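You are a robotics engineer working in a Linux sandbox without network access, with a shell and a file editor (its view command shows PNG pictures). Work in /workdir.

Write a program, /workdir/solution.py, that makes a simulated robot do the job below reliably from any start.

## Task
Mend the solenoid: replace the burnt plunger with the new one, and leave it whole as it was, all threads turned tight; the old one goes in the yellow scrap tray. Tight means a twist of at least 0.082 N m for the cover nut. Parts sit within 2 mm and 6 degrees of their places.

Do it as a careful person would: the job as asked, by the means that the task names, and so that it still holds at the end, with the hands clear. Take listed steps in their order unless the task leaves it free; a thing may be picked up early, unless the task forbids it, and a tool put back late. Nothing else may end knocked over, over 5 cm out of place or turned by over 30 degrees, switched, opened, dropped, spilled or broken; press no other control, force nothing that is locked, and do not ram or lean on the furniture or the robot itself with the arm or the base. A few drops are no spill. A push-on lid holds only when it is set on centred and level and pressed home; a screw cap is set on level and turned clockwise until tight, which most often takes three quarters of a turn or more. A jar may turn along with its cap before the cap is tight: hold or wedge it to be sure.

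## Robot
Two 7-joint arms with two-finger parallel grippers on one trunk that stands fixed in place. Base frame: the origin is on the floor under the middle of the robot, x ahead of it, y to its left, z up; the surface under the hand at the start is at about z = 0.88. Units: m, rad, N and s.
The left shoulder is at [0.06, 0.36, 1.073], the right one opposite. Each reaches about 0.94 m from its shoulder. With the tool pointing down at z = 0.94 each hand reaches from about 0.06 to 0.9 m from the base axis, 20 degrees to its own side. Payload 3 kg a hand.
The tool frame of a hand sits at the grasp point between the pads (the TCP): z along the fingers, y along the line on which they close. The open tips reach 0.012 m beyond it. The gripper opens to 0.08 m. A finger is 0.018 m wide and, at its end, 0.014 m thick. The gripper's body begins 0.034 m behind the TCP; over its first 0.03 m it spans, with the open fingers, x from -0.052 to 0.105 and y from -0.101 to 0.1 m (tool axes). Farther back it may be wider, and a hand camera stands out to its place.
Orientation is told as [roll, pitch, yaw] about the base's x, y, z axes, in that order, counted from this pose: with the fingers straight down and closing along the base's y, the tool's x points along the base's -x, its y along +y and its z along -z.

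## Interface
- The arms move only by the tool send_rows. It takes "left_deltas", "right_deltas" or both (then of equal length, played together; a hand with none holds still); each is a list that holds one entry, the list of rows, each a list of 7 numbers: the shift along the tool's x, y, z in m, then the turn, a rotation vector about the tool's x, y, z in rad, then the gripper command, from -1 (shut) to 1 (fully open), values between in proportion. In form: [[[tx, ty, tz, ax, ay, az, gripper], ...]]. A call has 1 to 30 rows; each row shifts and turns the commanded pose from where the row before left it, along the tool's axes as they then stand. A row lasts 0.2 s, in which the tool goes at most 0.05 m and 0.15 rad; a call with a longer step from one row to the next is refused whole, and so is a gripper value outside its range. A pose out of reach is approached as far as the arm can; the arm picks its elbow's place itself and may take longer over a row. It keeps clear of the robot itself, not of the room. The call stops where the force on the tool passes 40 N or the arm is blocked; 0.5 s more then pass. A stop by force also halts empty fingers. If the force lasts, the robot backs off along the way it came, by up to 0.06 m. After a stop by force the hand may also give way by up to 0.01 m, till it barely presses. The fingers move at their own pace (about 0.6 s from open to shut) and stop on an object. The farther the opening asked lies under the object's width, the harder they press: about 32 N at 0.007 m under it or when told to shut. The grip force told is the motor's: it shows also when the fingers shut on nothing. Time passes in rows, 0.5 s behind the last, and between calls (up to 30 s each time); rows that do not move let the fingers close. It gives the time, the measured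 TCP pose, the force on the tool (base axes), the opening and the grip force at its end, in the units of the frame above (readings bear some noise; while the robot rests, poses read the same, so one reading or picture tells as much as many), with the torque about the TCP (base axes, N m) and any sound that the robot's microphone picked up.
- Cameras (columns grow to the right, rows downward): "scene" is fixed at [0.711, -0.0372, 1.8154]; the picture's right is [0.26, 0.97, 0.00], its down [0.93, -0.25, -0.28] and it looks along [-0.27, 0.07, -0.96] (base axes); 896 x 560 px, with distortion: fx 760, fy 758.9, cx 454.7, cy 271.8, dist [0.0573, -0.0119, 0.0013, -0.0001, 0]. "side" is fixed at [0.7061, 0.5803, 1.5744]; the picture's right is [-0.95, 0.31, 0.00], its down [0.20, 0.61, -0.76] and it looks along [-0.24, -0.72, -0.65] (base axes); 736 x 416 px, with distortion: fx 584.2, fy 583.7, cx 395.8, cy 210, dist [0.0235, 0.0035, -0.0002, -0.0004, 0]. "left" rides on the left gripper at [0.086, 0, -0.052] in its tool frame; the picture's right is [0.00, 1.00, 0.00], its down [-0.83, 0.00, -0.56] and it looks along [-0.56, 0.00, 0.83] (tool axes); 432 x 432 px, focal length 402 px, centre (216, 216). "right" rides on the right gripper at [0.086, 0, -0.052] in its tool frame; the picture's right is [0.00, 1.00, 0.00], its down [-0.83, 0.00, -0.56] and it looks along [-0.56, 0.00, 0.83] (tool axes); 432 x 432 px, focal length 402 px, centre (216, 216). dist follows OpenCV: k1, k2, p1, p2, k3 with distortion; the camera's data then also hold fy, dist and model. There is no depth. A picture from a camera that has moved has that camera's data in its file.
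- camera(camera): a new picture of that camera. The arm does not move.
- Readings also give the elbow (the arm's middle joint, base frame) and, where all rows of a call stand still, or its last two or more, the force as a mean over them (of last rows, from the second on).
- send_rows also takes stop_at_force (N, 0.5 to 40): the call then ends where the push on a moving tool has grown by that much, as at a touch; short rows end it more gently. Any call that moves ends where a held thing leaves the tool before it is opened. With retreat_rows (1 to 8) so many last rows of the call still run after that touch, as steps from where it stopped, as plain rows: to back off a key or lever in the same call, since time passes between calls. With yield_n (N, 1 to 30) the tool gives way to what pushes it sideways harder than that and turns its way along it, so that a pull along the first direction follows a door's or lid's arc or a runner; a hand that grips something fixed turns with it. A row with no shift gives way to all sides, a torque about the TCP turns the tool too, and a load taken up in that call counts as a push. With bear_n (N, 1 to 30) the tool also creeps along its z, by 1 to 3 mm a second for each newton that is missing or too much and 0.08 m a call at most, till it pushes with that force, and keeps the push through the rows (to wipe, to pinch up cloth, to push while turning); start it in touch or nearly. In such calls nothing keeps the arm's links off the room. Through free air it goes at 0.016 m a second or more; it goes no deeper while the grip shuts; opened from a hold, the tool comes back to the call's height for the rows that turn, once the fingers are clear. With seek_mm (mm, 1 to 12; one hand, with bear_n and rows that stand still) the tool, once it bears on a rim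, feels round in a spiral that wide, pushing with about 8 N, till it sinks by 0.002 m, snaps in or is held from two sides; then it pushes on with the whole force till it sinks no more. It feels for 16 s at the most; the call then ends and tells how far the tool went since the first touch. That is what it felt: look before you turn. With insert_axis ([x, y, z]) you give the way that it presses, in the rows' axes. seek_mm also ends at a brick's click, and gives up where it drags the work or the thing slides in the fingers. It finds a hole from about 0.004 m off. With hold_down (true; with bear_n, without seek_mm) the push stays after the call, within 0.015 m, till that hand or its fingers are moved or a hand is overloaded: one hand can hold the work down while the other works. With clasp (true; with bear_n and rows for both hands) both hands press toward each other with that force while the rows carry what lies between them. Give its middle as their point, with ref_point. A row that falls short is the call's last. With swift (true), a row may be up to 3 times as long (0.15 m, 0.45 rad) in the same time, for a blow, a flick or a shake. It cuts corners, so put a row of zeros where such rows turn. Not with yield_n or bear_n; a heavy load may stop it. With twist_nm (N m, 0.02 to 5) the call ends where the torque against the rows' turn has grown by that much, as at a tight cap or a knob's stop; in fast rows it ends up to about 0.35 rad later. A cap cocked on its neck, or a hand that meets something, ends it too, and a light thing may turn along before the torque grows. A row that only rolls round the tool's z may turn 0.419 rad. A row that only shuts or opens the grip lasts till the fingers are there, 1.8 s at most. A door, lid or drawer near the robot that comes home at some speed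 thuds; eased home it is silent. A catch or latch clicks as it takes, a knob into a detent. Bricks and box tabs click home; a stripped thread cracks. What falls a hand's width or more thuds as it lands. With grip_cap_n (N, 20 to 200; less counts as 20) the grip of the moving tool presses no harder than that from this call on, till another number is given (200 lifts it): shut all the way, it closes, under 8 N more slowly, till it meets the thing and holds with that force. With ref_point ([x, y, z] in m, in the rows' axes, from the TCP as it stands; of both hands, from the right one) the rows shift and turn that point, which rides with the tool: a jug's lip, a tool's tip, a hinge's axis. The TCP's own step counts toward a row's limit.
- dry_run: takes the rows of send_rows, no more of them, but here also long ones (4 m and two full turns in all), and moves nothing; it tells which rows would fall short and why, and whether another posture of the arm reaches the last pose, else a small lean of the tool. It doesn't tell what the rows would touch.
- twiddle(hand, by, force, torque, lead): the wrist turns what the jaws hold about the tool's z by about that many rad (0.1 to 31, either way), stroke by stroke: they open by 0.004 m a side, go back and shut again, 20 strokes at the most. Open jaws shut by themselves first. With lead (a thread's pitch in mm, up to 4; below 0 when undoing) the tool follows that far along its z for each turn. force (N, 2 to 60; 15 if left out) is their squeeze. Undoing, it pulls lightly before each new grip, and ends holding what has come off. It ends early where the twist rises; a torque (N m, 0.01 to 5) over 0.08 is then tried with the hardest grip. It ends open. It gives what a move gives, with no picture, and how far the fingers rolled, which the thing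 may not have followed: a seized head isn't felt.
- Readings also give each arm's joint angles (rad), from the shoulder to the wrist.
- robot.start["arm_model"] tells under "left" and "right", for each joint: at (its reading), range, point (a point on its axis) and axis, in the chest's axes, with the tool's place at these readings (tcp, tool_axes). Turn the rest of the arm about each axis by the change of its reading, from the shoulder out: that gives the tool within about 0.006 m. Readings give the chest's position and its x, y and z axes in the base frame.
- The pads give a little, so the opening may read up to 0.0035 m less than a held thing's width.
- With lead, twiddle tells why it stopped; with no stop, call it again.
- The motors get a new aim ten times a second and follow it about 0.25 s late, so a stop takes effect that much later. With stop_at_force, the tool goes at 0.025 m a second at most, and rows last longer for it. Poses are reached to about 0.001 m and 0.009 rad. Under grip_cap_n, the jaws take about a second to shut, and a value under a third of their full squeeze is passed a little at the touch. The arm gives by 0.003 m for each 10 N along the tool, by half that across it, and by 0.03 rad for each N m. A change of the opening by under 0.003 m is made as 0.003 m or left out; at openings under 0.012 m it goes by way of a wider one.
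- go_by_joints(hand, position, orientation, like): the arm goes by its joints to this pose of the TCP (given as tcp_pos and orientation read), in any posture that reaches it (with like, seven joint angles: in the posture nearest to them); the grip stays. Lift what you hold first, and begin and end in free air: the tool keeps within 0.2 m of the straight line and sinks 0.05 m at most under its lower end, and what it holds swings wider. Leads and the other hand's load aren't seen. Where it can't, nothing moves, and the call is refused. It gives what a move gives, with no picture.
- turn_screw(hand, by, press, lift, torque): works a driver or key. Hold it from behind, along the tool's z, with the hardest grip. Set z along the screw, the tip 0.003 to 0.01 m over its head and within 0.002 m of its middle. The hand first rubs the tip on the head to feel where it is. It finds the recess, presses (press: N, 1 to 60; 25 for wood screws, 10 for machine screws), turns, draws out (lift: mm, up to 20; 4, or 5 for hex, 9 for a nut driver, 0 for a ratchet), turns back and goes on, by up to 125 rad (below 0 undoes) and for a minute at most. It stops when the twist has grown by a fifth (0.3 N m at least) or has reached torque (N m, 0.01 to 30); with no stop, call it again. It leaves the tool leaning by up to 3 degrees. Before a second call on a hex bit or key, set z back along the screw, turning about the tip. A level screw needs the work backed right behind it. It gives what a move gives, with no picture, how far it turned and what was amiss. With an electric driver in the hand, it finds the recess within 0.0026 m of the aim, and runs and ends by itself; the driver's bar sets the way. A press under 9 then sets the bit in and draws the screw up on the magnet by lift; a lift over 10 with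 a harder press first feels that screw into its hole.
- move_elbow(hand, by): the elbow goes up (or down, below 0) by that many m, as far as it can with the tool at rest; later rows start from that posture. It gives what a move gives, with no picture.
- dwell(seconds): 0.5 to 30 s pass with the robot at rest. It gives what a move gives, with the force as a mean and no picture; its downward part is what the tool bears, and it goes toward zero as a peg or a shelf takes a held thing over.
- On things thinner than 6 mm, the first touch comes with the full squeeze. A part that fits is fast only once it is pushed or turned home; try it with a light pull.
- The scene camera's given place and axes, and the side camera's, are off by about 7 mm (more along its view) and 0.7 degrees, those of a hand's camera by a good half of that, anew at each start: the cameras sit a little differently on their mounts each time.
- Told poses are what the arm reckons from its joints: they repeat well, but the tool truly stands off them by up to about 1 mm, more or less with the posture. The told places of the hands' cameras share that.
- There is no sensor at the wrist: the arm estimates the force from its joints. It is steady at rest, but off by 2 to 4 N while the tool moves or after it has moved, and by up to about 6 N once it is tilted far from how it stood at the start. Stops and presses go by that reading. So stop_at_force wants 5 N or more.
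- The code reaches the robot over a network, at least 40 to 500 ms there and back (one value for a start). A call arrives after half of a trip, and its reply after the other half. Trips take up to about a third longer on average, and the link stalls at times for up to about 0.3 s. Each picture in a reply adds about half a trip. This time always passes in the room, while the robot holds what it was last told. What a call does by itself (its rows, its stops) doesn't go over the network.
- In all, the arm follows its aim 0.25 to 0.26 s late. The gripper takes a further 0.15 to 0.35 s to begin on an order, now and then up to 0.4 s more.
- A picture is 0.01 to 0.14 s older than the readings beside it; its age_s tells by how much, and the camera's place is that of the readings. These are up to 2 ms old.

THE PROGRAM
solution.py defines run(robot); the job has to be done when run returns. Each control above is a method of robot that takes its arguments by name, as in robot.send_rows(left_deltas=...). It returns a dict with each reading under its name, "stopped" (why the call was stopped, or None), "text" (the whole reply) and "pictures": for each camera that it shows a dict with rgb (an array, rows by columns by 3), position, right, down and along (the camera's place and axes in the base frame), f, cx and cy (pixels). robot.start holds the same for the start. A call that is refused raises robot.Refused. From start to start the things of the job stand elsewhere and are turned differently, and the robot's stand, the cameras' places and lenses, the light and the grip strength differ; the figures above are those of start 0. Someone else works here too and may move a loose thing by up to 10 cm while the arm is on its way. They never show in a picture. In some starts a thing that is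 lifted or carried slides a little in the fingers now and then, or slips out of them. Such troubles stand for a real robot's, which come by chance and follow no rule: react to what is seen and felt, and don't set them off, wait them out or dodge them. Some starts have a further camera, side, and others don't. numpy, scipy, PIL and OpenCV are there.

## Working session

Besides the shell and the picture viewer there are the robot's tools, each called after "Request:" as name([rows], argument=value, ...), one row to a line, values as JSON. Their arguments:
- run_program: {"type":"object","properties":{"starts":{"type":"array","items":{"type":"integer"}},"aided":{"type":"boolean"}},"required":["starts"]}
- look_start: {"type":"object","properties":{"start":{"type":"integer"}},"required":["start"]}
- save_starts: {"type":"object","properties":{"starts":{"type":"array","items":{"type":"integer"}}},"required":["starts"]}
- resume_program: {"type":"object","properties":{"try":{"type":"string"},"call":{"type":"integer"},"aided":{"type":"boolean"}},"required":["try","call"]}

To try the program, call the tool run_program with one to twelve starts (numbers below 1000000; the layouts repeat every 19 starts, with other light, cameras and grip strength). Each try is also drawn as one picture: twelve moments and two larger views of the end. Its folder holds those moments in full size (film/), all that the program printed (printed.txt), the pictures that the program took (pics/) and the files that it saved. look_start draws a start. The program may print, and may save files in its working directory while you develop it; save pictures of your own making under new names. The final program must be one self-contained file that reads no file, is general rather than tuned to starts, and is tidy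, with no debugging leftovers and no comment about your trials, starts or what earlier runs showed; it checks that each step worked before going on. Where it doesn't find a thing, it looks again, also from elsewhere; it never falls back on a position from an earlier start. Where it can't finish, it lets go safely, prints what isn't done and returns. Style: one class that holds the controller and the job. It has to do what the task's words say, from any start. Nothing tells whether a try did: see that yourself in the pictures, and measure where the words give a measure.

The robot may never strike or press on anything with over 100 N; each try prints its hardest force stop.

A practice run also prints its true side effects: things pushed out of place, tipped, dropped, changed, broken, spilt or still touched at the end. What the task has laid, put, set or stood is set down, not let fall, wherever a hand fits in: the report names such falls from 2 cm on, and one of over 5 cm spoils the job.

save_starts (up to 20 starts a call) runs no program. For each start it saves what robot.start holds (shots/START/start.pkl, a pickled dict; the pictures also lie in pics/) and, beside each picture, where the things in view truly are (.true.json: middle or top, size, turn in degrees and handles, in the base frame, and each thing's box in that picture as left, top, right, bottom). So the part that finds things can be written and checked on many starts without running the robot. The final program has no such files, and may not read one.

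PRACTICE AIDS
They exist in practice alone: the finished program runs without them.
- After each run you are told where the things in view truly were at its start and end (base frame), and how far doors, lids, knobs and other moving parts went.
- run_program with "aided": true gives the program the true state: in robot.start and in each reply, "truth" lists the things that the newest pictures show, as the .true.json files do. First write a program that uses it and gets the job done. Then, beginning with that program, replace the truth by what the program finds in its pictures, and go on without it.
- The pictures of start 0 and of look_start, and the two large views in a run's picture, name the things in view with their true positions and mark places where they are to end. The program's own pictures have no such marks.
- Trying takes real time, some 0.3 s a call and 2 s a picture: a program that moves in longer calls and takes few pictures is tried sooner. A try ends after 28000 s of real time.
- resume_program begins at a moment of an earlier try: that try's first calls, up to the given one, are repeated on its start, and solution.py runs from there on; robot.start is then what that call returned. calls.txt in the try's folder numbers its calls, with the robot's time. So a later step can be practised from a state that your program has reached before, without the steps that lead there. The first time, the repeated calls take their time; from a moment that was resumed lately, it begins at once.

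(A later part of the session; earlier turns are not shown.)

Request:
run_program(starts=[118,119,120,121,122,123,124,127,136,140,141,146], aided=true)

```text
start 118: the program ran to its end; ended at 1355 s after 508 calls; force stops 0; side effects: none; picture: runs/027_start118/film.png
truly, at the start (base frame, m): solenoid body middle [0.676, 0.136, 0.927], turned -118.0 degrees; new plunger middle [0.618, -0.032, 0.911], turned -64.0 degrees; cover seal middle [0.677, 0.135, 0.954], turned -118.0 degrees; solenoid cover middle [0.678, 0.135, 0.966], turned -118.0 degrees; cover nut middle [0.706, 0.12, 0.965], turned -118.0 degrees; cover nut middle [0.67, 0.176, 0.965], turned -118.0 degrees; cover nut middle [0.639, 0.117, 0.965], turned -118.0 degrees; yellow scrap tray top [0.507, -0.13, 0.884], turned -145.0 degrees; rusty rotor middle [0.766, -0.101, 0.929], turned -135.0 degrees; yellow scrap tray middle [0.507, -0.13, 0.894], turned -145.0 degrees; vice jaw middle [0.588, -0.345, 0.958], slid to 0.03 (shut 0.0, open 0.09); wooden plunger block middle [0.481, 0.02, 0.891], turned -168.0 degrees; vice handle middle [0.527, -0.407, 0.942], turned to 2160.0 degrees (shut 0.0, open 6480.0); bright rotor middle [0.851, -0.016, 0.929], turned -135.0 degrees; shaft nut middle [0.951, 0.081, 1.026], turned -115.0 degrees; ribbed pulley middle [0.951, 0.081, 1.017], turned -115.0 degrees
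truly, at the end (base frame, m): solenoid body middle [0.678, 0.132, 0.927], turned -122.0 degrees; new plunger middle [0.674, 0.134, 0.931], turned 2.0 degrees; cover seal middle [0.68, 0.131, 0.954], turned -122.0 degrees; solenoid cover middle [0.68, 0.13, 0.966], turned -122.0 degrees; cover nut middle [0.706, 0.114, 0.965], turned 4.0 degrees; cover nut middle [0.675, 0.173, 0.965], turned 6.0 degrees; cover nut middle [0.64, 0.117, 0.965], turned 4.0 degrees; burnt plunger middle [0.496, -0.118, 0.915], turned 162.0 degrees; yellow scrap tray top [0.507, -0.13, 0.884], turned -145.0 degrees
truly, parts that move: vice jaw slides from 0 (shut) to 90 (open) mm: 30 at the start, 30 to 30 on the way, 30 at the end; vice handle turns from 0 (shut) to 6480 (open) degrees: 2160 at the start, 2160 to 2160 on the way, 2160 at the end; upper right drawer slides from 0 (shut) to 320 (open) mm: 0 at the start, 0 to 0 on the way, 0 at the end; upper middle drawer slides from 0 (shut) to 320 (open) mm: 0 at the start, 0 to 0 on the way, 0 at the end; lower right drawer slides from 0 (shut) to 320 (open) mm: 0 at the start, 0 to 0 on the way, 0 at the end
Trying again: the cover nut slipped out of the fingers.
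The solenoid is mended.

start 119: the program ran to its end; ended at 1442 s after 503 calls; force stops 0; side effects: none; picture: runs/027_start119/film.png
truly, at the start (base frame, m): solenoid body middle [0.655, 0.128, 0.927], turned -63.0 degrees; new plunger middle [0.524, 0.142, 0.911], turned 175.0 degrees; cover seal middle [0.656, 0.129, 0.954], turned -63.0 degrees; solenoid cover middle [0.657, 0.129, 0.966], turned -63.0 degrees; cover nut middle [0.685, 0.143, 0.965], turned -63.0 degrees; cover nut middle [0.618, 0.147, 0.965], turned -63.0 degrees; cover nut middle [0.648, 0.087, 0.965], turned -63.0 degrees; yellow scrap tray top [0.603, -0.13, 0.884], turned -83.0 degrees; yellow scrap tray middle [0.603, -0.13, 0.894], turned -83.0 degrees; shaft nut middle [0.815, 0.33, 1.026], turned -70.0 degrees; ribbed pulley middle [0.815, 0.33, 1.017], turned -70.0 degrees; wooden plunger block middle [0.524, 0.027, 0.891], turned -97.0 degrees; pulley-up alternator middle [0.815, 0.33, 0.956], turned -70.0 degrees; fitted regulator middle [0.791, 0.55, 1.022], turned -90.0 degrees; vice jaw middle [0.86, -0.228, 0.958], slid to 0.03 (shut 0.0, open 0.09); bright rotor middle [0.813, 0.19, 0.929], turned -90.0 degrees
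truly, at the end (base frame, m): solenoid body middle [0.658, 0.127, 0.927], turned -68.0 degrees; new plunger middle [0.653, 0.125, 0.931], turned -85.0 degrees; cover seal middle [0.659, 0.128, 0.954], turned -68.0 degrees; solenoid cover middle [0.661, 0.128, 0.966], turned -68.0 degrees; cover nut middle [0.689, 0.14, 0.965], turned 62.0 degrees; cover nut middle [0.623, 0.149, 0.965], turned 59.0 degrees; cover nut middle [0.648, 0.087, 0.965], turned 58.0 degrees; burnt plunger middle [0.593, -0.122, 0.915], turned -123.0 degrees; yellow scrap tray top [0.603, -0.13, 0.884], turned -83.0 degrees
truly, parts that move: vice jaw slides from 0 (shut) to 90 (open) mm: 30 at the start, 30 to 30 on the way, 30 at the end; upper right drawer slides from 0 (shut) to 320 (open) mm: 0 at the start, 0 to 0 on the way, 0 at the end; lower right drawer slides from 0 (shut) to 320 (open) mm: 0 at the start, 0 to 0 on the way, 0 at the end; vice handle turns from 0 (shut) to 6480 (open) degrees: 2160 at the start, 2160 to 2160 on the way, 2160 at the end
The solenoid is mended.

start 120: the program ran to its end; ended at 1266 s after 517 calls; force stops 0; side effects: none; picture: runs/027_start120/film.png
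truly, at the start (base frame, m): solenoid body middle [0.687, 0.216, 0.927], turned -128.0 degrees; new plunger middle [0.637, 0.365, 0.911], turned -163.0 degrees; cover seal middle [0.688, 0.215, 0.954], turned -128.0 degrees; solenoid cover middle [0.689, 0.215, 0.966], turned -128.0 degrees; cover nut middle [0.714, 0.196, 0.965], turned -128.0 degrees; cover nut middle [0.688, 0.257, 0.965], turned -128.0 degrees; cover nut middle [0.648, 0.205, 0.965], turned -128.0 degrees; yellow scrap tray top [0.732, 0.066, 0.884], turned -97.0 degrees; wooden plunger block middle [0.626, 0.039, 0.891], turned -77.0 degrees; yellow scrap tray middle [0.732, 0.066, 0.894], turned -97.0 degrees
truly, at the end (base frame, m): solenoid body middle [0.694, 0.214, 0.927], turned -128.0 degrees; new plunger middle [0.69, 0.217, 0.931], turned -123.0 degrees; cover seal middle [0.696, 0.213, 0.954], turned -128.0 degrees; solenoid cover middle [0.696, 0.212, 0.966], turned -128.0 degrees; cover nut middle [0.72, 0.193, 0.965], turned -1.0 degrees; cover nut middle [0.695, 0.255, 0.965], turned -1.0 degrees; cover nut middle [0.654, 0.203, 0.965], turned -3.0 degrees; burnt plunger middle [0.719, 0.072, 0.915], turned -174.0 degrees; yellow scrap tray top [0.732, 0.066, 0.884], turned -97.0 degrees
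truly, parts that move: upper right drawer slides from 0 (shut) to 320 (open) mm: 0 at the start, 0 to 0 on the way, 0 at the end; vice jaw slides from 0 (shut) to 90 (open) mm: 30 at the start, 30 to 30 on the way, 30 at the end; lower right drawer slides from 0 (shut) to 320 (open) mm: 0 at the start, 0 to 0 on the way, 0 at the end; vice handle turns from 0 (shut) to 6480 (open) degrees: 2160 at the start, 2160 to 2160 on the way, 2160 at the end
Trying again: the arc shield slid in the fingers.
The solenoid is mended.

start 121: the program ran to its end; ended at 1257 s after 506 calls; force stops 0; side effects: none; picture: runs/027_start121/film.png
truly, at the start (base frame, m): solenoid body middle [0.723, 0.068, 0.927], turned -88.0 degrees; new plunger middle [0.555, 0.192, 0.911], turned -42.0 degrees; cover seal middle [0.724, 0.068, 0.954], turned -88.0 degrees; solenoid cover middle [0.725, 0.068, 0.966], turned -88.0 degrees; cover nut middle [0.756, 0.069, 0.965], turned -88.0 degrees; cover nut middle [0.697, 0.1, 0.965], turned -88.0 degrees; cover nut middle [0.7, 0.034, 0.965], turned -88.0 degrees; yellow scrap tray top [0.684, -0.125, 0.884], turned -123.0 degrees; ribbed pulley middle [0.865, 0.33, 1.017], turned -70.0 degrees; pulley-up alternator middle [0.865, 0.33, 0.956], turned -70.0 degrees; wooden plunger block middle [0.619, 0.0, 0.891], turned -80.0 degrees; yellow scrap tray middle [0.684, -0.125, 0.894], turned -123.0 degrees; bright rotor middle [0.863, 0.19, 0.929], turned -90.0 degrees; rusty rotor middle [0.863, 0.07, 0.929], turned -90.0 degrees
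truly, at the end (base frame, m): solenoid body middle [0.728, 0.063, 0.927], turned -82.0 degrees; new plunger middle [0.723, 0.062, 0.931], turned -85.0 degrees; cover seal middle [0.729, 0.063, 0.954], turned -82.0 degrees; solenoid cover middle [0.73, 0.063, 0.966], turned -82.0 degrees; cover nut middle [0.761, 0.068, 0.965], turned 50.0 degrees; cover nut middle [0.699, 0.093, 0.965], turned 46.0 degrees; cover nut middle [0.708, 0.027, 0.965], turned 45.0 degrees; burnt plunger middle [0.671, -0.118, 0.915], turned -104.0 degrees; yellow scrap tray top [0.684, -0.125, 0.884], turned -123.0 degrees
truly, parts that move: upper right drawer slides from 0 (shut) to 320 (open) mm: 0 at the start, 0 to 0 on the way, 0 at the end; vice jaw slides from 0 (shut) to 90 (open) mm: 30 at the start, 30 to 30 on the way, 30 at the end; vice handle turns from 0 (shut) to 6480 (open) degrees: 2160 at the start, 2160 to 2160 on the way, 2160 at the end; upper middle drawer slides from 0 (shut) to 320 (open) mm: 0 at the start, 0 to 0 on the way, 0 at the end; lower right drawer slides from 0 (shut) to 320 (open) mm: 0 at the start, 0 to 0 on the way, 0 at the end
Trying again: the burnt plunger slipped out of the fingers.
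The solenoid is mended.

start 122: the program ran to its end; ended at 1586 s after 686 calls; force stops 0; side effects: none; picture: runs/027_start122/film.png
truly, at the start (base frame, m): solenoid body middle [0.672, 0.126, 0.927], turned -27.0 degrees; new plunger middle [0.685, 0.016, 0.911], turned 17.0 degrees; cover seal middle [0.673, 0.127, 0.954], turned -27.0 degrees; solenoid cover middle [0.673, 0.128, 0.966], turned -27.0 degrees; cover nut middle [0.688, 0.155, 0.965], turned -27.0 degrees; cover nut middle [0.631, 0.119, 0.965], turned -27.0 degrees; cover nut middle [0.691, 0.089, 0.965], turned -27.0 degrees; yellow scrap tray top [0.583, -0.178, 0.884], turned -65.0 degrees; yellow scrap tray middle [0.583, -0.178, 0.894], turned -65.0 degrees; wooden plunger block middle [0.599, -0.029, 0.891], turned -66.0 degrees; shaft nut middle [0.865, 0.28, 1.026], turned -70.0 degrees; ribbed pulley middle [0.865, 0.28, 1.017], turned -70.0 degrees; regulator screw middle [0.851, 0.476, 1.009], turned -90.0 degrees; pulley-up alternator middle [0.865, 0.28, 0.956], turned -70.0 degrees; fitted regulator middle [0.841, 0.5, 1.022], turned -90.0 degrees; bright rotor middle [0.863, 0.14, 0.929], turned -90.0 degrees
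truly, at the end (base frame, m): solenoid body middle [0.673, 0.135, 0.927], turned -26.0 degrees; new plunger middle [0.671, 0.131, 0.931], turned 156.0 degrees; cover seal middle [0.674, 0.137, 0.954], turned -25.0 degrees; solenoid cover middle [0.675, 0.137, 0.966], turned -25.0 degrees; cover nut middle [0.688, 0.165, 0.965], turned -138.0 degrees; cover nut middle [0.633, 0.127, 0.965], turned 101.0 degrees; cover nut middle [0.693, 0.099, 0.965], turned 101.0 degrees; burnt plunger middle [0.573, -0.168, 0.915], turned -76.0 degrees; yellow scrap tray top [0.583, -0.178, 0.884], turned -65.0 degrees
truly, parts that move: upper right drawer slides from 0 (shut) to 320 (open) mm: 0 at the start, 0 to 0 on the way, 0 at the end; upper middle drawer slides from 0 (shut) to 320 (open) mm: 0 at the start, 0 to 0 on the way, 0 at the end; vice jaw slides from 0 (shut) to 90 (open) mm: 30 at the start, 30 to 30 on the way, 30 at the end; vice handle turns from 0 (shut) to 6480 (open) degrees: 2160 at the start, 2160 to 2160 on the way, 2160 at the end; lower right drawer slides from 0 (shut) to 320 (open) mm: 0 at the start, 0 to 0 on the way, 0 at the end
Trying again: the cover nut slipped out of the fingers.
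Trying again: the hand met something on its way to the cover nut.
Trying again: the hand met something on its way to the cover nut.
Trying again: the hand met something on its way to the cover nut.
Trying again: the hand met something on its way to the cover nut.
Trying again: the cover nut slipped out of the fingers.
Trying again: the cover nut is no longer under the hand.
Trying again: the cover nut has been moved.
The solenoid is mended.

start 123: the program ran to its end; ended at 1354 s after 557 calls; force stops 0; side effects: none; picture: runs/027_start123/film.png
truly, at the start (base frame, m): solenoid body middle [0.587, 0.163, 0.927], turned -56.0 degrees; new plunger middle [0.641, -0.017, 0.911], turned -56.0 degrees; cover seal middle [0.588, 0.164, 0.954], turned -56.0 degrees; solenoid cover middle [0.588, 0.165, 0.966], turned -56.0 degrees; cover nut middle [0.614, 0.182, 0.965], turned -56.0 degrees; cover nut middle [0.548, 0.177, 0.965], turned -56.0 degrees; cover nut middle [0.585, 0.122, 0.965], turned -56.0 degrees; yellow scrap tray top [0.561, -0.143, 0.884], turned -92.0 degrees; yellow scrap tray middle [0.561, -0.143, 0.894], turned -92.0 degrees; shaft nut middle [0.815, 0.33, 1.026], turned -70.0 degrees; ribbed pulley middle [0.815, 0.33, 1.017], turned -70.0 degrees; wooden plunger block middle [0.54, -0.004, 0.891], turned -71.0 degrees; regulator screw middle [0.801, 0.526, 1.009], turned -90.0 degrees; fitted regulator middle [0.791, 0.55, 1.022], turned -90.0 degrees; pulley-up alternator middle [0.815, 0.33, 0.956], turned -70.0 degrees; vice jaw middle [0.86, -0.228, 0.958], slid to 0.03 (shut 0.0, open 0.09)
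truly, at the end (base frame, m): solenoid body middle [0.591, 0.166, 0.927], turned -52.0 degrees; new plunger middle [0.587, 0.163, 0.931], turned -18.0 degrees; cover seal middle [0.593, 0.168, 0.954], turned -51.0 degrees; solenoid cover middle [0.593, 0.168, 0.966], turned -51.0 degrees; cover nut middle [0.617, 0.187, 0.965], turned 78.0 degrees; cover nut middle [0.551, 0.177, 0.965], turned 76.0 degrees; cover nut middle [0.593, 0.125, 0.965], turned 77.0 degrees; burnt plunger middle [0.549, -0.133, 0.915], turned -126.0 degrees; yellow scrap tray top [0.561, -0.143, 0.884], turned -92.0 degrees
truly, parts that move: vice jaw slides from 0 (shut) to 90 (open) mm: 30 at the start, 30 to 30 on the way, 30 at the end; upper right drawer slides from 0 (shut) to 320 (open) mm: 0 at the start, 0 to 0 on the way, 0 at the end; upper middle drawer slides from 0 (shut) to 320 (open) mm: 0 at the start, 0 to 0 on the way, 0 at the end; vice handle turns from 0 (shut) to 6480 (open) degrees: 2160 at the start, 2160 to 2160 on the way, 2160 at the end; lower right drawer slides from 0 (shut) to 320 (open) mm: 0 at the start, 0 to 0 on the way, 0 at the end
Trying again: something is in the way of the cover nut.
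Trying again: the arc shield is no longer under the hand.
Trying again: the arc shield has been moved.
Trying again: the cover nut slid in the fingers.
The solenoid is mended.

start 124: the program ran to its end; ended at 1317 s after 511 calls; force stops 0; side effects: none; picture: runs/027_start124/film.png
truly, at the start (base frame, m): solenoid body middle [0.725, 0.15, 0.927], turned -121.0 degrees; new plunger middle [0.598, 0.119, 0.911], turned 129.0 degrees; cover seal middle [0.726, 0.15, 0.954], turned -121.0 degrees; solenoid cover middle [0.727, 0.149, 0.966], turned -121.0 degrees; cover nut middle [0.753, 0.133, 0.965], turned -121.0 degrees; cover nut middle [0.721, 0.192, 0.965], turned -121.0 degrees; cover nut middle [0.687, 0.134, 0.965], turned -121.0 degrees; yellow scrap tray top [0.699, -0.152, 0.884], turned -102.0 degrees; wooden plunger block middle [0.61, 0.015, 0.891], turned -77.0 degrees; shaft nut middle [0.915, 0.33, 1.026], turned -70.0 degrees; ribbed pulley middle [0.915, 0.33, 1.017], turned -70.0 degrees; fitted regulator middle [0.891, 0.55, 1.022], turned -90.0 degrees; regulator screw middle [0.901, 0.526, 1.009], turned -90.0 degrees; yellow scrap tray middle [0.699, -0.152, 0.894], turned -102.0 degrees; pulley-up alternator middle [0.915, 0.33, 0.956], turned -70.0 degrees
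truly, at the end (base frame, m): solenoid body middle [0.731, 0.146, 0.927], turned -119.0 degrees; new plunger middle [0.726, 0.149, 0.931], turned 115.0 degrees; cover seal middle [0.732, 0.145, 0.954], turned -119.0 degrees; solenoid cover middle [0.733, 0.145, 0.966], turned -119.0 degrees; cover nut middle [0.76, 0.13, 0.965], turned 8.0 degrees; cover nut middle [0.726, 0.187, 0.965], turned 8.0 degrees; cover nut middle [0.693, 0.129, 0.965], turned 10.0 degrees; burnt plunger middle [0.693, -0.145, 0.915], turned 171.0 degrees; yellow scrap tray top [0.699, -0.152, 0.884], turned -102.0 degrees
truly, parts that move: upper right drawer slides from 0 (shut) to 320 (open) mm: 0 at the start, 0 to 0 on the way, 0 at the end; upper middle drawer slides from 0 (shut) to 320 (open) mm: 0 at the start, 0 to 0 on the way, 0 at the end; lower right drawer slides from 0 (shut) to 320 (open) mm: 0 at the start, 0 to 0 on the way, 0 at the end; vice jaw slides from 0 (shut) to 90 (open) mm: 30 at the start, 30 to 30 on the way, 30 at the end; vice handle turns from 0 (shut) to 6480 (open) degrees: 2160 at the start, 2160 to 2160 on the way, 2160 at the end
Trying again: something is in the way of the cover nut.
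The solenoid is mended.

start 127: the program ran to its end; ended at 1392 s after 542 calls; force stops 0; side effects: none; picture: runs/027_start127/film.png
truly, at the start (base frame, m): solenoid body middle [0.68, 0.14, 0.927], turned -81.0 degrees; new plunger middle [0.765, -0.106, 0.911], turned -162.0 degrees; cover seal middle [0.682, 0.141, 0.954], turned -81.0 degrees; solenoid cover middle [0.683, 0.141, 0.966], turned -81.0 degrees; cover nut middle [0.713, 0.146, 0.965], turned -81.0 degrees; cover nut middle [0.651, 0.169, 0.965], turned -81.0 degrees; cover nut middle [0.662, 0.103, 0.965], turned -81.0 degrees; yellow scrap tray top [0.643, -0.204, 0.884], turned -76.0 degrees; wooden plunger block middle [0.574, -0.065, 0.891], turned -59.0 degrees; yellow scrap tray middle [0.643, -0.204, 0.894], turned -76.0 degrees; shaft nut middle [0.865, 0.28, 1.026], turned -70.0 degrees; ribbed pulley middle [0.865, 0.28, 1.017], turned -70.0 degrees; pulley-up alternator middle [0.865, 0.28, 0.956], turned -70.0 degrees
truly, at the end (base frame, m): solenoid body middle [0.691, 0.137, 0.927], turned -88.0 degrees; new plunger middle [0.685, 0.137, 0.931], turned -12.0 degrees; cover seal middle [0.692, 0.137, 0.954], turned -89.0 degrees; solenoid cover middle [0.693, 0.137, 0.966], turned -89.0 degrees; cover nut middle [0.724, 0.138, 0.965], turned 40.0 degrees; cover nut middle [0.665, 0.17, 0.965], turned 39.0 degrees; cover nut middle [0.667, 0.103, 0.965], turned 37.0 degrees; burnt plunger middle [0.634, -0.2, 0.915], turned -108.0 degrees; yellow scrap tray top [0.643, -0.204, 0.884], turned -76.0 degrees
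truly, parts that move: upper right drawer slides from 0 (shut) to 320 (open) mm: 0 at the start, 0 to 0 on the way, 0 at the end; upper middle drawer slides from 0 (shut) to 320 (open) mm: 0 at the start, 0 to 0 on the way, 0 at the end; lower right drawer slides from 0 (shut) to 320 (open) mm: 0 at the start, 0 to 0 on the way, 0 at the end; vice jaw slides from 0 (shut) to 90 (open) mm: 30 at the start, 30 to 30 on the way, 30 at the end; vice handle turns from 0 (shut) to 6480 (open) degrees: 2160 at the start, 2160 to 2160 on the way, 2160 at the end
Trying again: the arc shield is no longer under the hand.
The solenoid is mended.

start 136: the program ran to its end; ended at 1322 s after 506 calls; force stops 0; side effects: none; picture: runs/027_start136/film.png
truly, at the start (base frame, m): solenoid body middle [0.434, 0.116, 0.927], turned -122.0 degrees; new plunger middle [0.513, -0.017, 0.911], turned 115.0 degrees; cover seal middle [0.435, 0.115, 0.954], turned -122.0 degrees; solenoid cover middle [0.436, 0.114, 0.966], turned -122.0 degrees; cover nut middle [0.462, 0.098, 0.965], turned -122.0 degrees; cover nut middle [0.431, 0.157, 0.965], turned -122.0 degrees; cover nut middle [0.395, 0.1, 0.965], turned -122.0 degrees; yellow scrap tray top [0.485, -0.184, 0.884], turned -100.0 degrees; shaft nut middle [0.665, 0.28, 1.026], turned -70.0 degrees; ribbed pulley middle [0.665, 0.28, 1.017], turned -70.0 degrees; regulator screw middle [0.651, 0.476, 1.009], turned -90.0 degrees; vice jaw middle [0.71, -0.278, 0.958], slid to 0.03 (shut 0.0, open 0.09); fitted regulator middle [0.641, 0.5, 1.022], turned -90.0 degrees; pulley-up alternator middle [0.665, 0.28, 0.956], turned -70.0 degrees; yellow scrap tray middle [0.485, -0.184, 0.894],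 turned -100.0 degrees; rusty rotor middle [0.663, 0.02, 0.929], turned -90.0 degrees
truly, at the end (base frame, m): solenoid body middle [0.436, 0.117, 0.927], turned -124.0 degrees; new plunger middle [0.432, 0.12, 0.931], turned 36.0 degrees; cover seal middle [0.437, 0.116, 0.954], turned -125.0 degrees; solenoid cover middle [0.438, 0.116, 0.966], turned -124.0 degrees; cover nut middle [0.463, 0.098, 0.965], turned 3.0 degrees; cover nut middle [0.434, 0.158, 0.965], turned 4.0 degrees; cover nut middle [0.397, 0.103, 0.965], turned 2.0 degrees; burnt plunger middle [0.477, -0.173, 0.915], turned -131.0 degrees; yellow scrap tray top [0.485, -0.184, 0.884], turned -100.0 degrees; pulley-up alternator middle [0.665, 0.28, 0.956], turned -70.0 degrees
truly, parts that move: vice jaw slides from 0 (shut) to 90 (open) mm: 30 at the start, 30 to 30 on the way, 30 at the end; upper right drawer slides from 0 (shut) to 320 (open) mm: 0 at the start, 0 to 0 on the way, 0 at the end; upper middle drawer slides from 0 (shut) to 320 (open) mm: 0 at the start, 0 to 0 on the way, 0 at the end; vice handle turns from 0 (shut) to 6480 (open) degrees: 2160 at the start, 2160 to 2160 on the way, 2160 at the end
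Trying again: the burnt plunger slipped out of the fingers.
The solenoid is mended.

start 140: the program ran to its end; ended at 1322 s after 577 calls; force stops 0; side effects: none; picture: runs/027_start140/film.png
truly, at the start (base frame, m): solenoid body middle [0.723, 0.068, 0.927], turned -88.0 degrees; new plunger middle [0.555, 0.191, 0.911], turned -42.0 degrees; cover seal middle [0.724, 0.068, 0.954], turned -88.0 degrees; solenoid cover middle [0.725, 0.068, 0.966], turned -88.0 degrees; cover nut middle [0.756, 0.069, 0.965], turned -88.0 degrees; cover nut middle [0.697, 0.1, 0.965], turned -88.0 degrees; cover nut middle [0.7, 0.033, 0.965], turned -88.0 degrees; yellow scrap tray top [0.684, -0.125, 0.884], turned -123.0 degrees; yellow scrap tray middle [0.684, -0.125, 0.894], turned -123.0 degrees; wooden plunger block middle [0.619, 0.0, 0.891], turned -80.0 degrees; shaft nut middle [0.865, 0.33, 1.026], turned -70.0 degrees; ribbed pulley middle [0.865, 0.33, 1.017], turned -70.0 degrees; pulley-up alternator middle [0.865, 0.33, 0.956], turned -70.0 degrees; bright rotor middle [0.863, 0.19, 0.929], turned -90.0 degrees; vice jaw middle [0.91, -0.228, 0.958], slid to 0.03 (shut 0.0, open 0.09)
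truly, at the end (base frame, m): solenoid body middle [0.729, 0.064, 0.927], turned -91.0 degrees; new plunger middle [0.724, 0.064, 0.931], turned -89.0 degrees; cover seal middle [0.73, 0.063, 0.954], turned -92.0 degrees; solenoid cover middle [0.731, 0.063, 0.966], turned -91.0 degrees; cover nut middle [0.762, 0.063, 0.965], turned 38.0 degrees; cover nut middle [0.705, 0.098, 0.965], turned 35.0 degrees; cover nut middle [0.704, 0.031, 0.965], turned 34.0 degrees; burnt plunger middle [0.675, -0.117, 0.915], turned -67.0 degrees; yellow scrap tray top [0.684, -0.125, 0.884], turned -123.0 degrees
truly, parts that move: vice jaw slides from 0 (shut) to 90 (open) mm: 30 at the start, 30 to 30 on the way, 30 at the end; upper right drawer slides from 0 (shut) to 320 (open) mm: 0 at the start, 0 to 0 on the way, 0 at the end; upper middle drawer slides from 0 (shut) to 320 (open) mm: 0 at the start, 0 to 0 on the way, 0 at the end; vice handle turns from 0 (shut) to 6480 (open) degrees: 2160 at the start, 2160 to 2160 on the way, 2160 at the end
Trying again: the cover slid in the fingers.
The solenoid is mended.

start 141: the program ran to its end; ended at 1391 s after 540 calls; force stops 0; side effects: none; picture: runs/027_start141/film.png
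truly, at the start (base frame, m): solenoid body middle [0.672, 0.126, 0.927], turned -27.0 degrees; new plunger middle [0.685, 0.016, 0.911], turned 17.0 degrees; cover seal middle [0.673, 0.127, 0.954], turned -27.0 degrees; solenoid cover middle [0.673, 0.128, 0.966], turned -27.0 degrees; cover nut middle [0.688, 0.155, 0.965], turned -27.0 degrees; cover nut middle [0.631, 0.119, 0.965], turned -27.0 degrees; cover nut middle [0.691, 0.089, 0.965], turned -27.0 degrees; yellow scrap tray top [0.583, -0.178, 0.884], turned -65.0 degrees; yellow scrap tray middle [0.583, -0.178, 0.894], turned -65.0 degrees; wooden plunger block middle [0.599, -0.029, 0.891], turned -66.0 degrees; shaft nut middle [0.865, 0.28, 1.026], turned -70.0 degrees; fitted regulator middle [0.841, 0.5, 1.022], turned -90.0 degrees; ribbed pulley middle [0.865, 0.28, 1.017], turned -70.0 degrees; regulator screw middle [0.851, 0.476, 1.009], turned -90.0 degrees; pulley-up alternator middle [0.865, 0.28, 0.956], turned -70.0 degrees
truly, at the end (base frame, m): solenoid body middle [0.671, 0.135, 0.927], turned -26.0 degrees; new plunger middle [0.669, 0.13, 0.931], turned 174.0 degrees; cover seal middle [0.672, 0.136, 0.954], turned -26.0 degrees; solenoid cover middle [0.672, 0.137, 0.966], turned -25.0 degrees; cover nut middle [0.686, 0.164, 0.965], turned 103.0 degrees; cover nut middle [0.631, 0.127, 0.965], turned 100.0 degrees; cover nut middle [0.691, 0.098, 0.965], turned 102.0 degrees; burnt plunger middle [0.572, -0.168, 0.915], turned -70.0 degrees; yellow scrap tray top [0.583, -0.178, 0.884], turned -65.0 degrees
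truly, parts that move: upper right drawer slides from 0 (shut) to 320 (open) mm: 0 at the start, 0 to 0 on the way, 0 at the end; upper middle drawer slides from 0 (shut) to 320 (open) mm: 0 at the start, 0 to 0 on the way, 0 at the end; lower right drawer slides from 0 (shut) to 320 (open) mm: 0 at the start, 0 to 0 on the way, 0 at the end; lower middle drawer slides from 0 (shut) to 320 (open) mm: 0 at the start, 0 to 0 on the way, 0 at the end; vice jaw slides from 0 (shut) to 90 (open) mm: 30 at the start, 30 to 30 on the way, 30 at the end; vice handle turns from 0 (shut) to 6480 (open) degrees: 2160 at the start, 2160 to 2160 on the way, 2160 at the end
Trying again: something is in the way of the cover nut.
The solenoid is mended.

start 146: the program ran to its end; ended at 1309 s after 527 calls; force stops 0; side effects: none; picture: runs/027_start146/film.png
truly, at the start (base frame, m): solenoid body middle [0.68, 0.14, 0.927], turned -81.0 degrees; new plunger middle [0.765, -0.106, 0.911], turned -162.0 degrees; cover seal middle [0.682, 0.141, 0.954], turned -81.0 degrees; solenoid cover middle [0.683, 0.141, 0.966], turned -81.0 degrees; cover nut middle [0.713, 0.146, 0.965], turned -81.0 degrees; cover nut middle [0.651, 0.169, 0.965], turned -81.0 degrees; cover nut middle [0.662, 0.103, 0.965], turned -81.0 degrees; yellow scrap tray top [0.643, -0.204, 0.884], turned -76.0 degrees; wooden plunger block middle [0.574, -0.065, 0.891], turned -59.0 degrees; yellow scrap tray middle [0.643, -0.204, 0.894], turned -76.0 degrees; shaft nut middle [0.865, 0.28, 1.026], turned -70.0 degrees; ribbed pulley middle [0.865, 0.28, 1.017], turned -70.0 degrees; rusty rotor middle [0.863, 0.02, 0.929], turned -90.0 degrees; pulley-up alternator middle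 [0.865, 0.28, 0.956], turned -70.0 degrees; fitted regulator middle [0.841, 0.5, 1.022], turned -90.0 degrees; upper right drawer middle [0.641, 0.052, 0.736], slid to 0.0 (shut 0.0, open 0.32)
truly, at the end (base frame, m): solenoid body middle [0.677, 0.137, 0.927], turned -92.0 degrees; new plunger middle [0.671, 0.137, 0.931], turned -16.0 degrees; cover seal middle [0.678, 0.137, 0.954], turned -93.0 degrees; solenoid cover middle [0.679, 0.137, 0.966], turned -93.0 degrees; cover nut middle [0.71, 0.136, 0.965], turned 38.0 degrees; cover nut middle [0.654, 0.171, 0.965], turned 36.0 degrees; cover nut middle [0.651, 0.105, 0.965], turned 34.0 degrees; burnt plunger middle [0.638, -0.197, 0.915], turned -56.0 degrees; yellow scrap tray top [0.643, -0.204, 0.884], turned -76.0 degrees
truly, parts that move: upper right drawer slides from 0 (shut) to 320 (open) mm: 0 at the start, 0 to 0 on the way, 0 at the end; upper middle drawer slides from 0 (shut) to 320 (open) mm: 0 at the start, 0 to 0 on the way, 0 at the end; lower right drawer slides from 0 (shut) to 320 (open) mm: 0 at the start, 0 to 0 on the way, 0 at the end; vice jaw slides from 0 (shut) to 90 (open) mm: 30 at the start, 30 to 30 on the way, 30 at the end; vice handle turns from 0 (shut) to 6480 (open) degrees: 2160 at the start, 2160 to 2160 on the way, 2160 at the end
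Trying again: the solenoid is not where it was.
The solenoid is mended.
```

```bash
cd /workdir && ls && wc -l src/*.py
```

```text
build.py
dev
lm.py
mont.py
my
pics
runs
shots
solution.py
src
src_016
src_018
src_019
src_026
start0
summ.py
v
zoom.py
   82 src/a_geom.py
  102 src/b_parts.py
  193 src/c_vision.py
  382 src/d_find.py
  962 src/e_job.py
 1721 total
```

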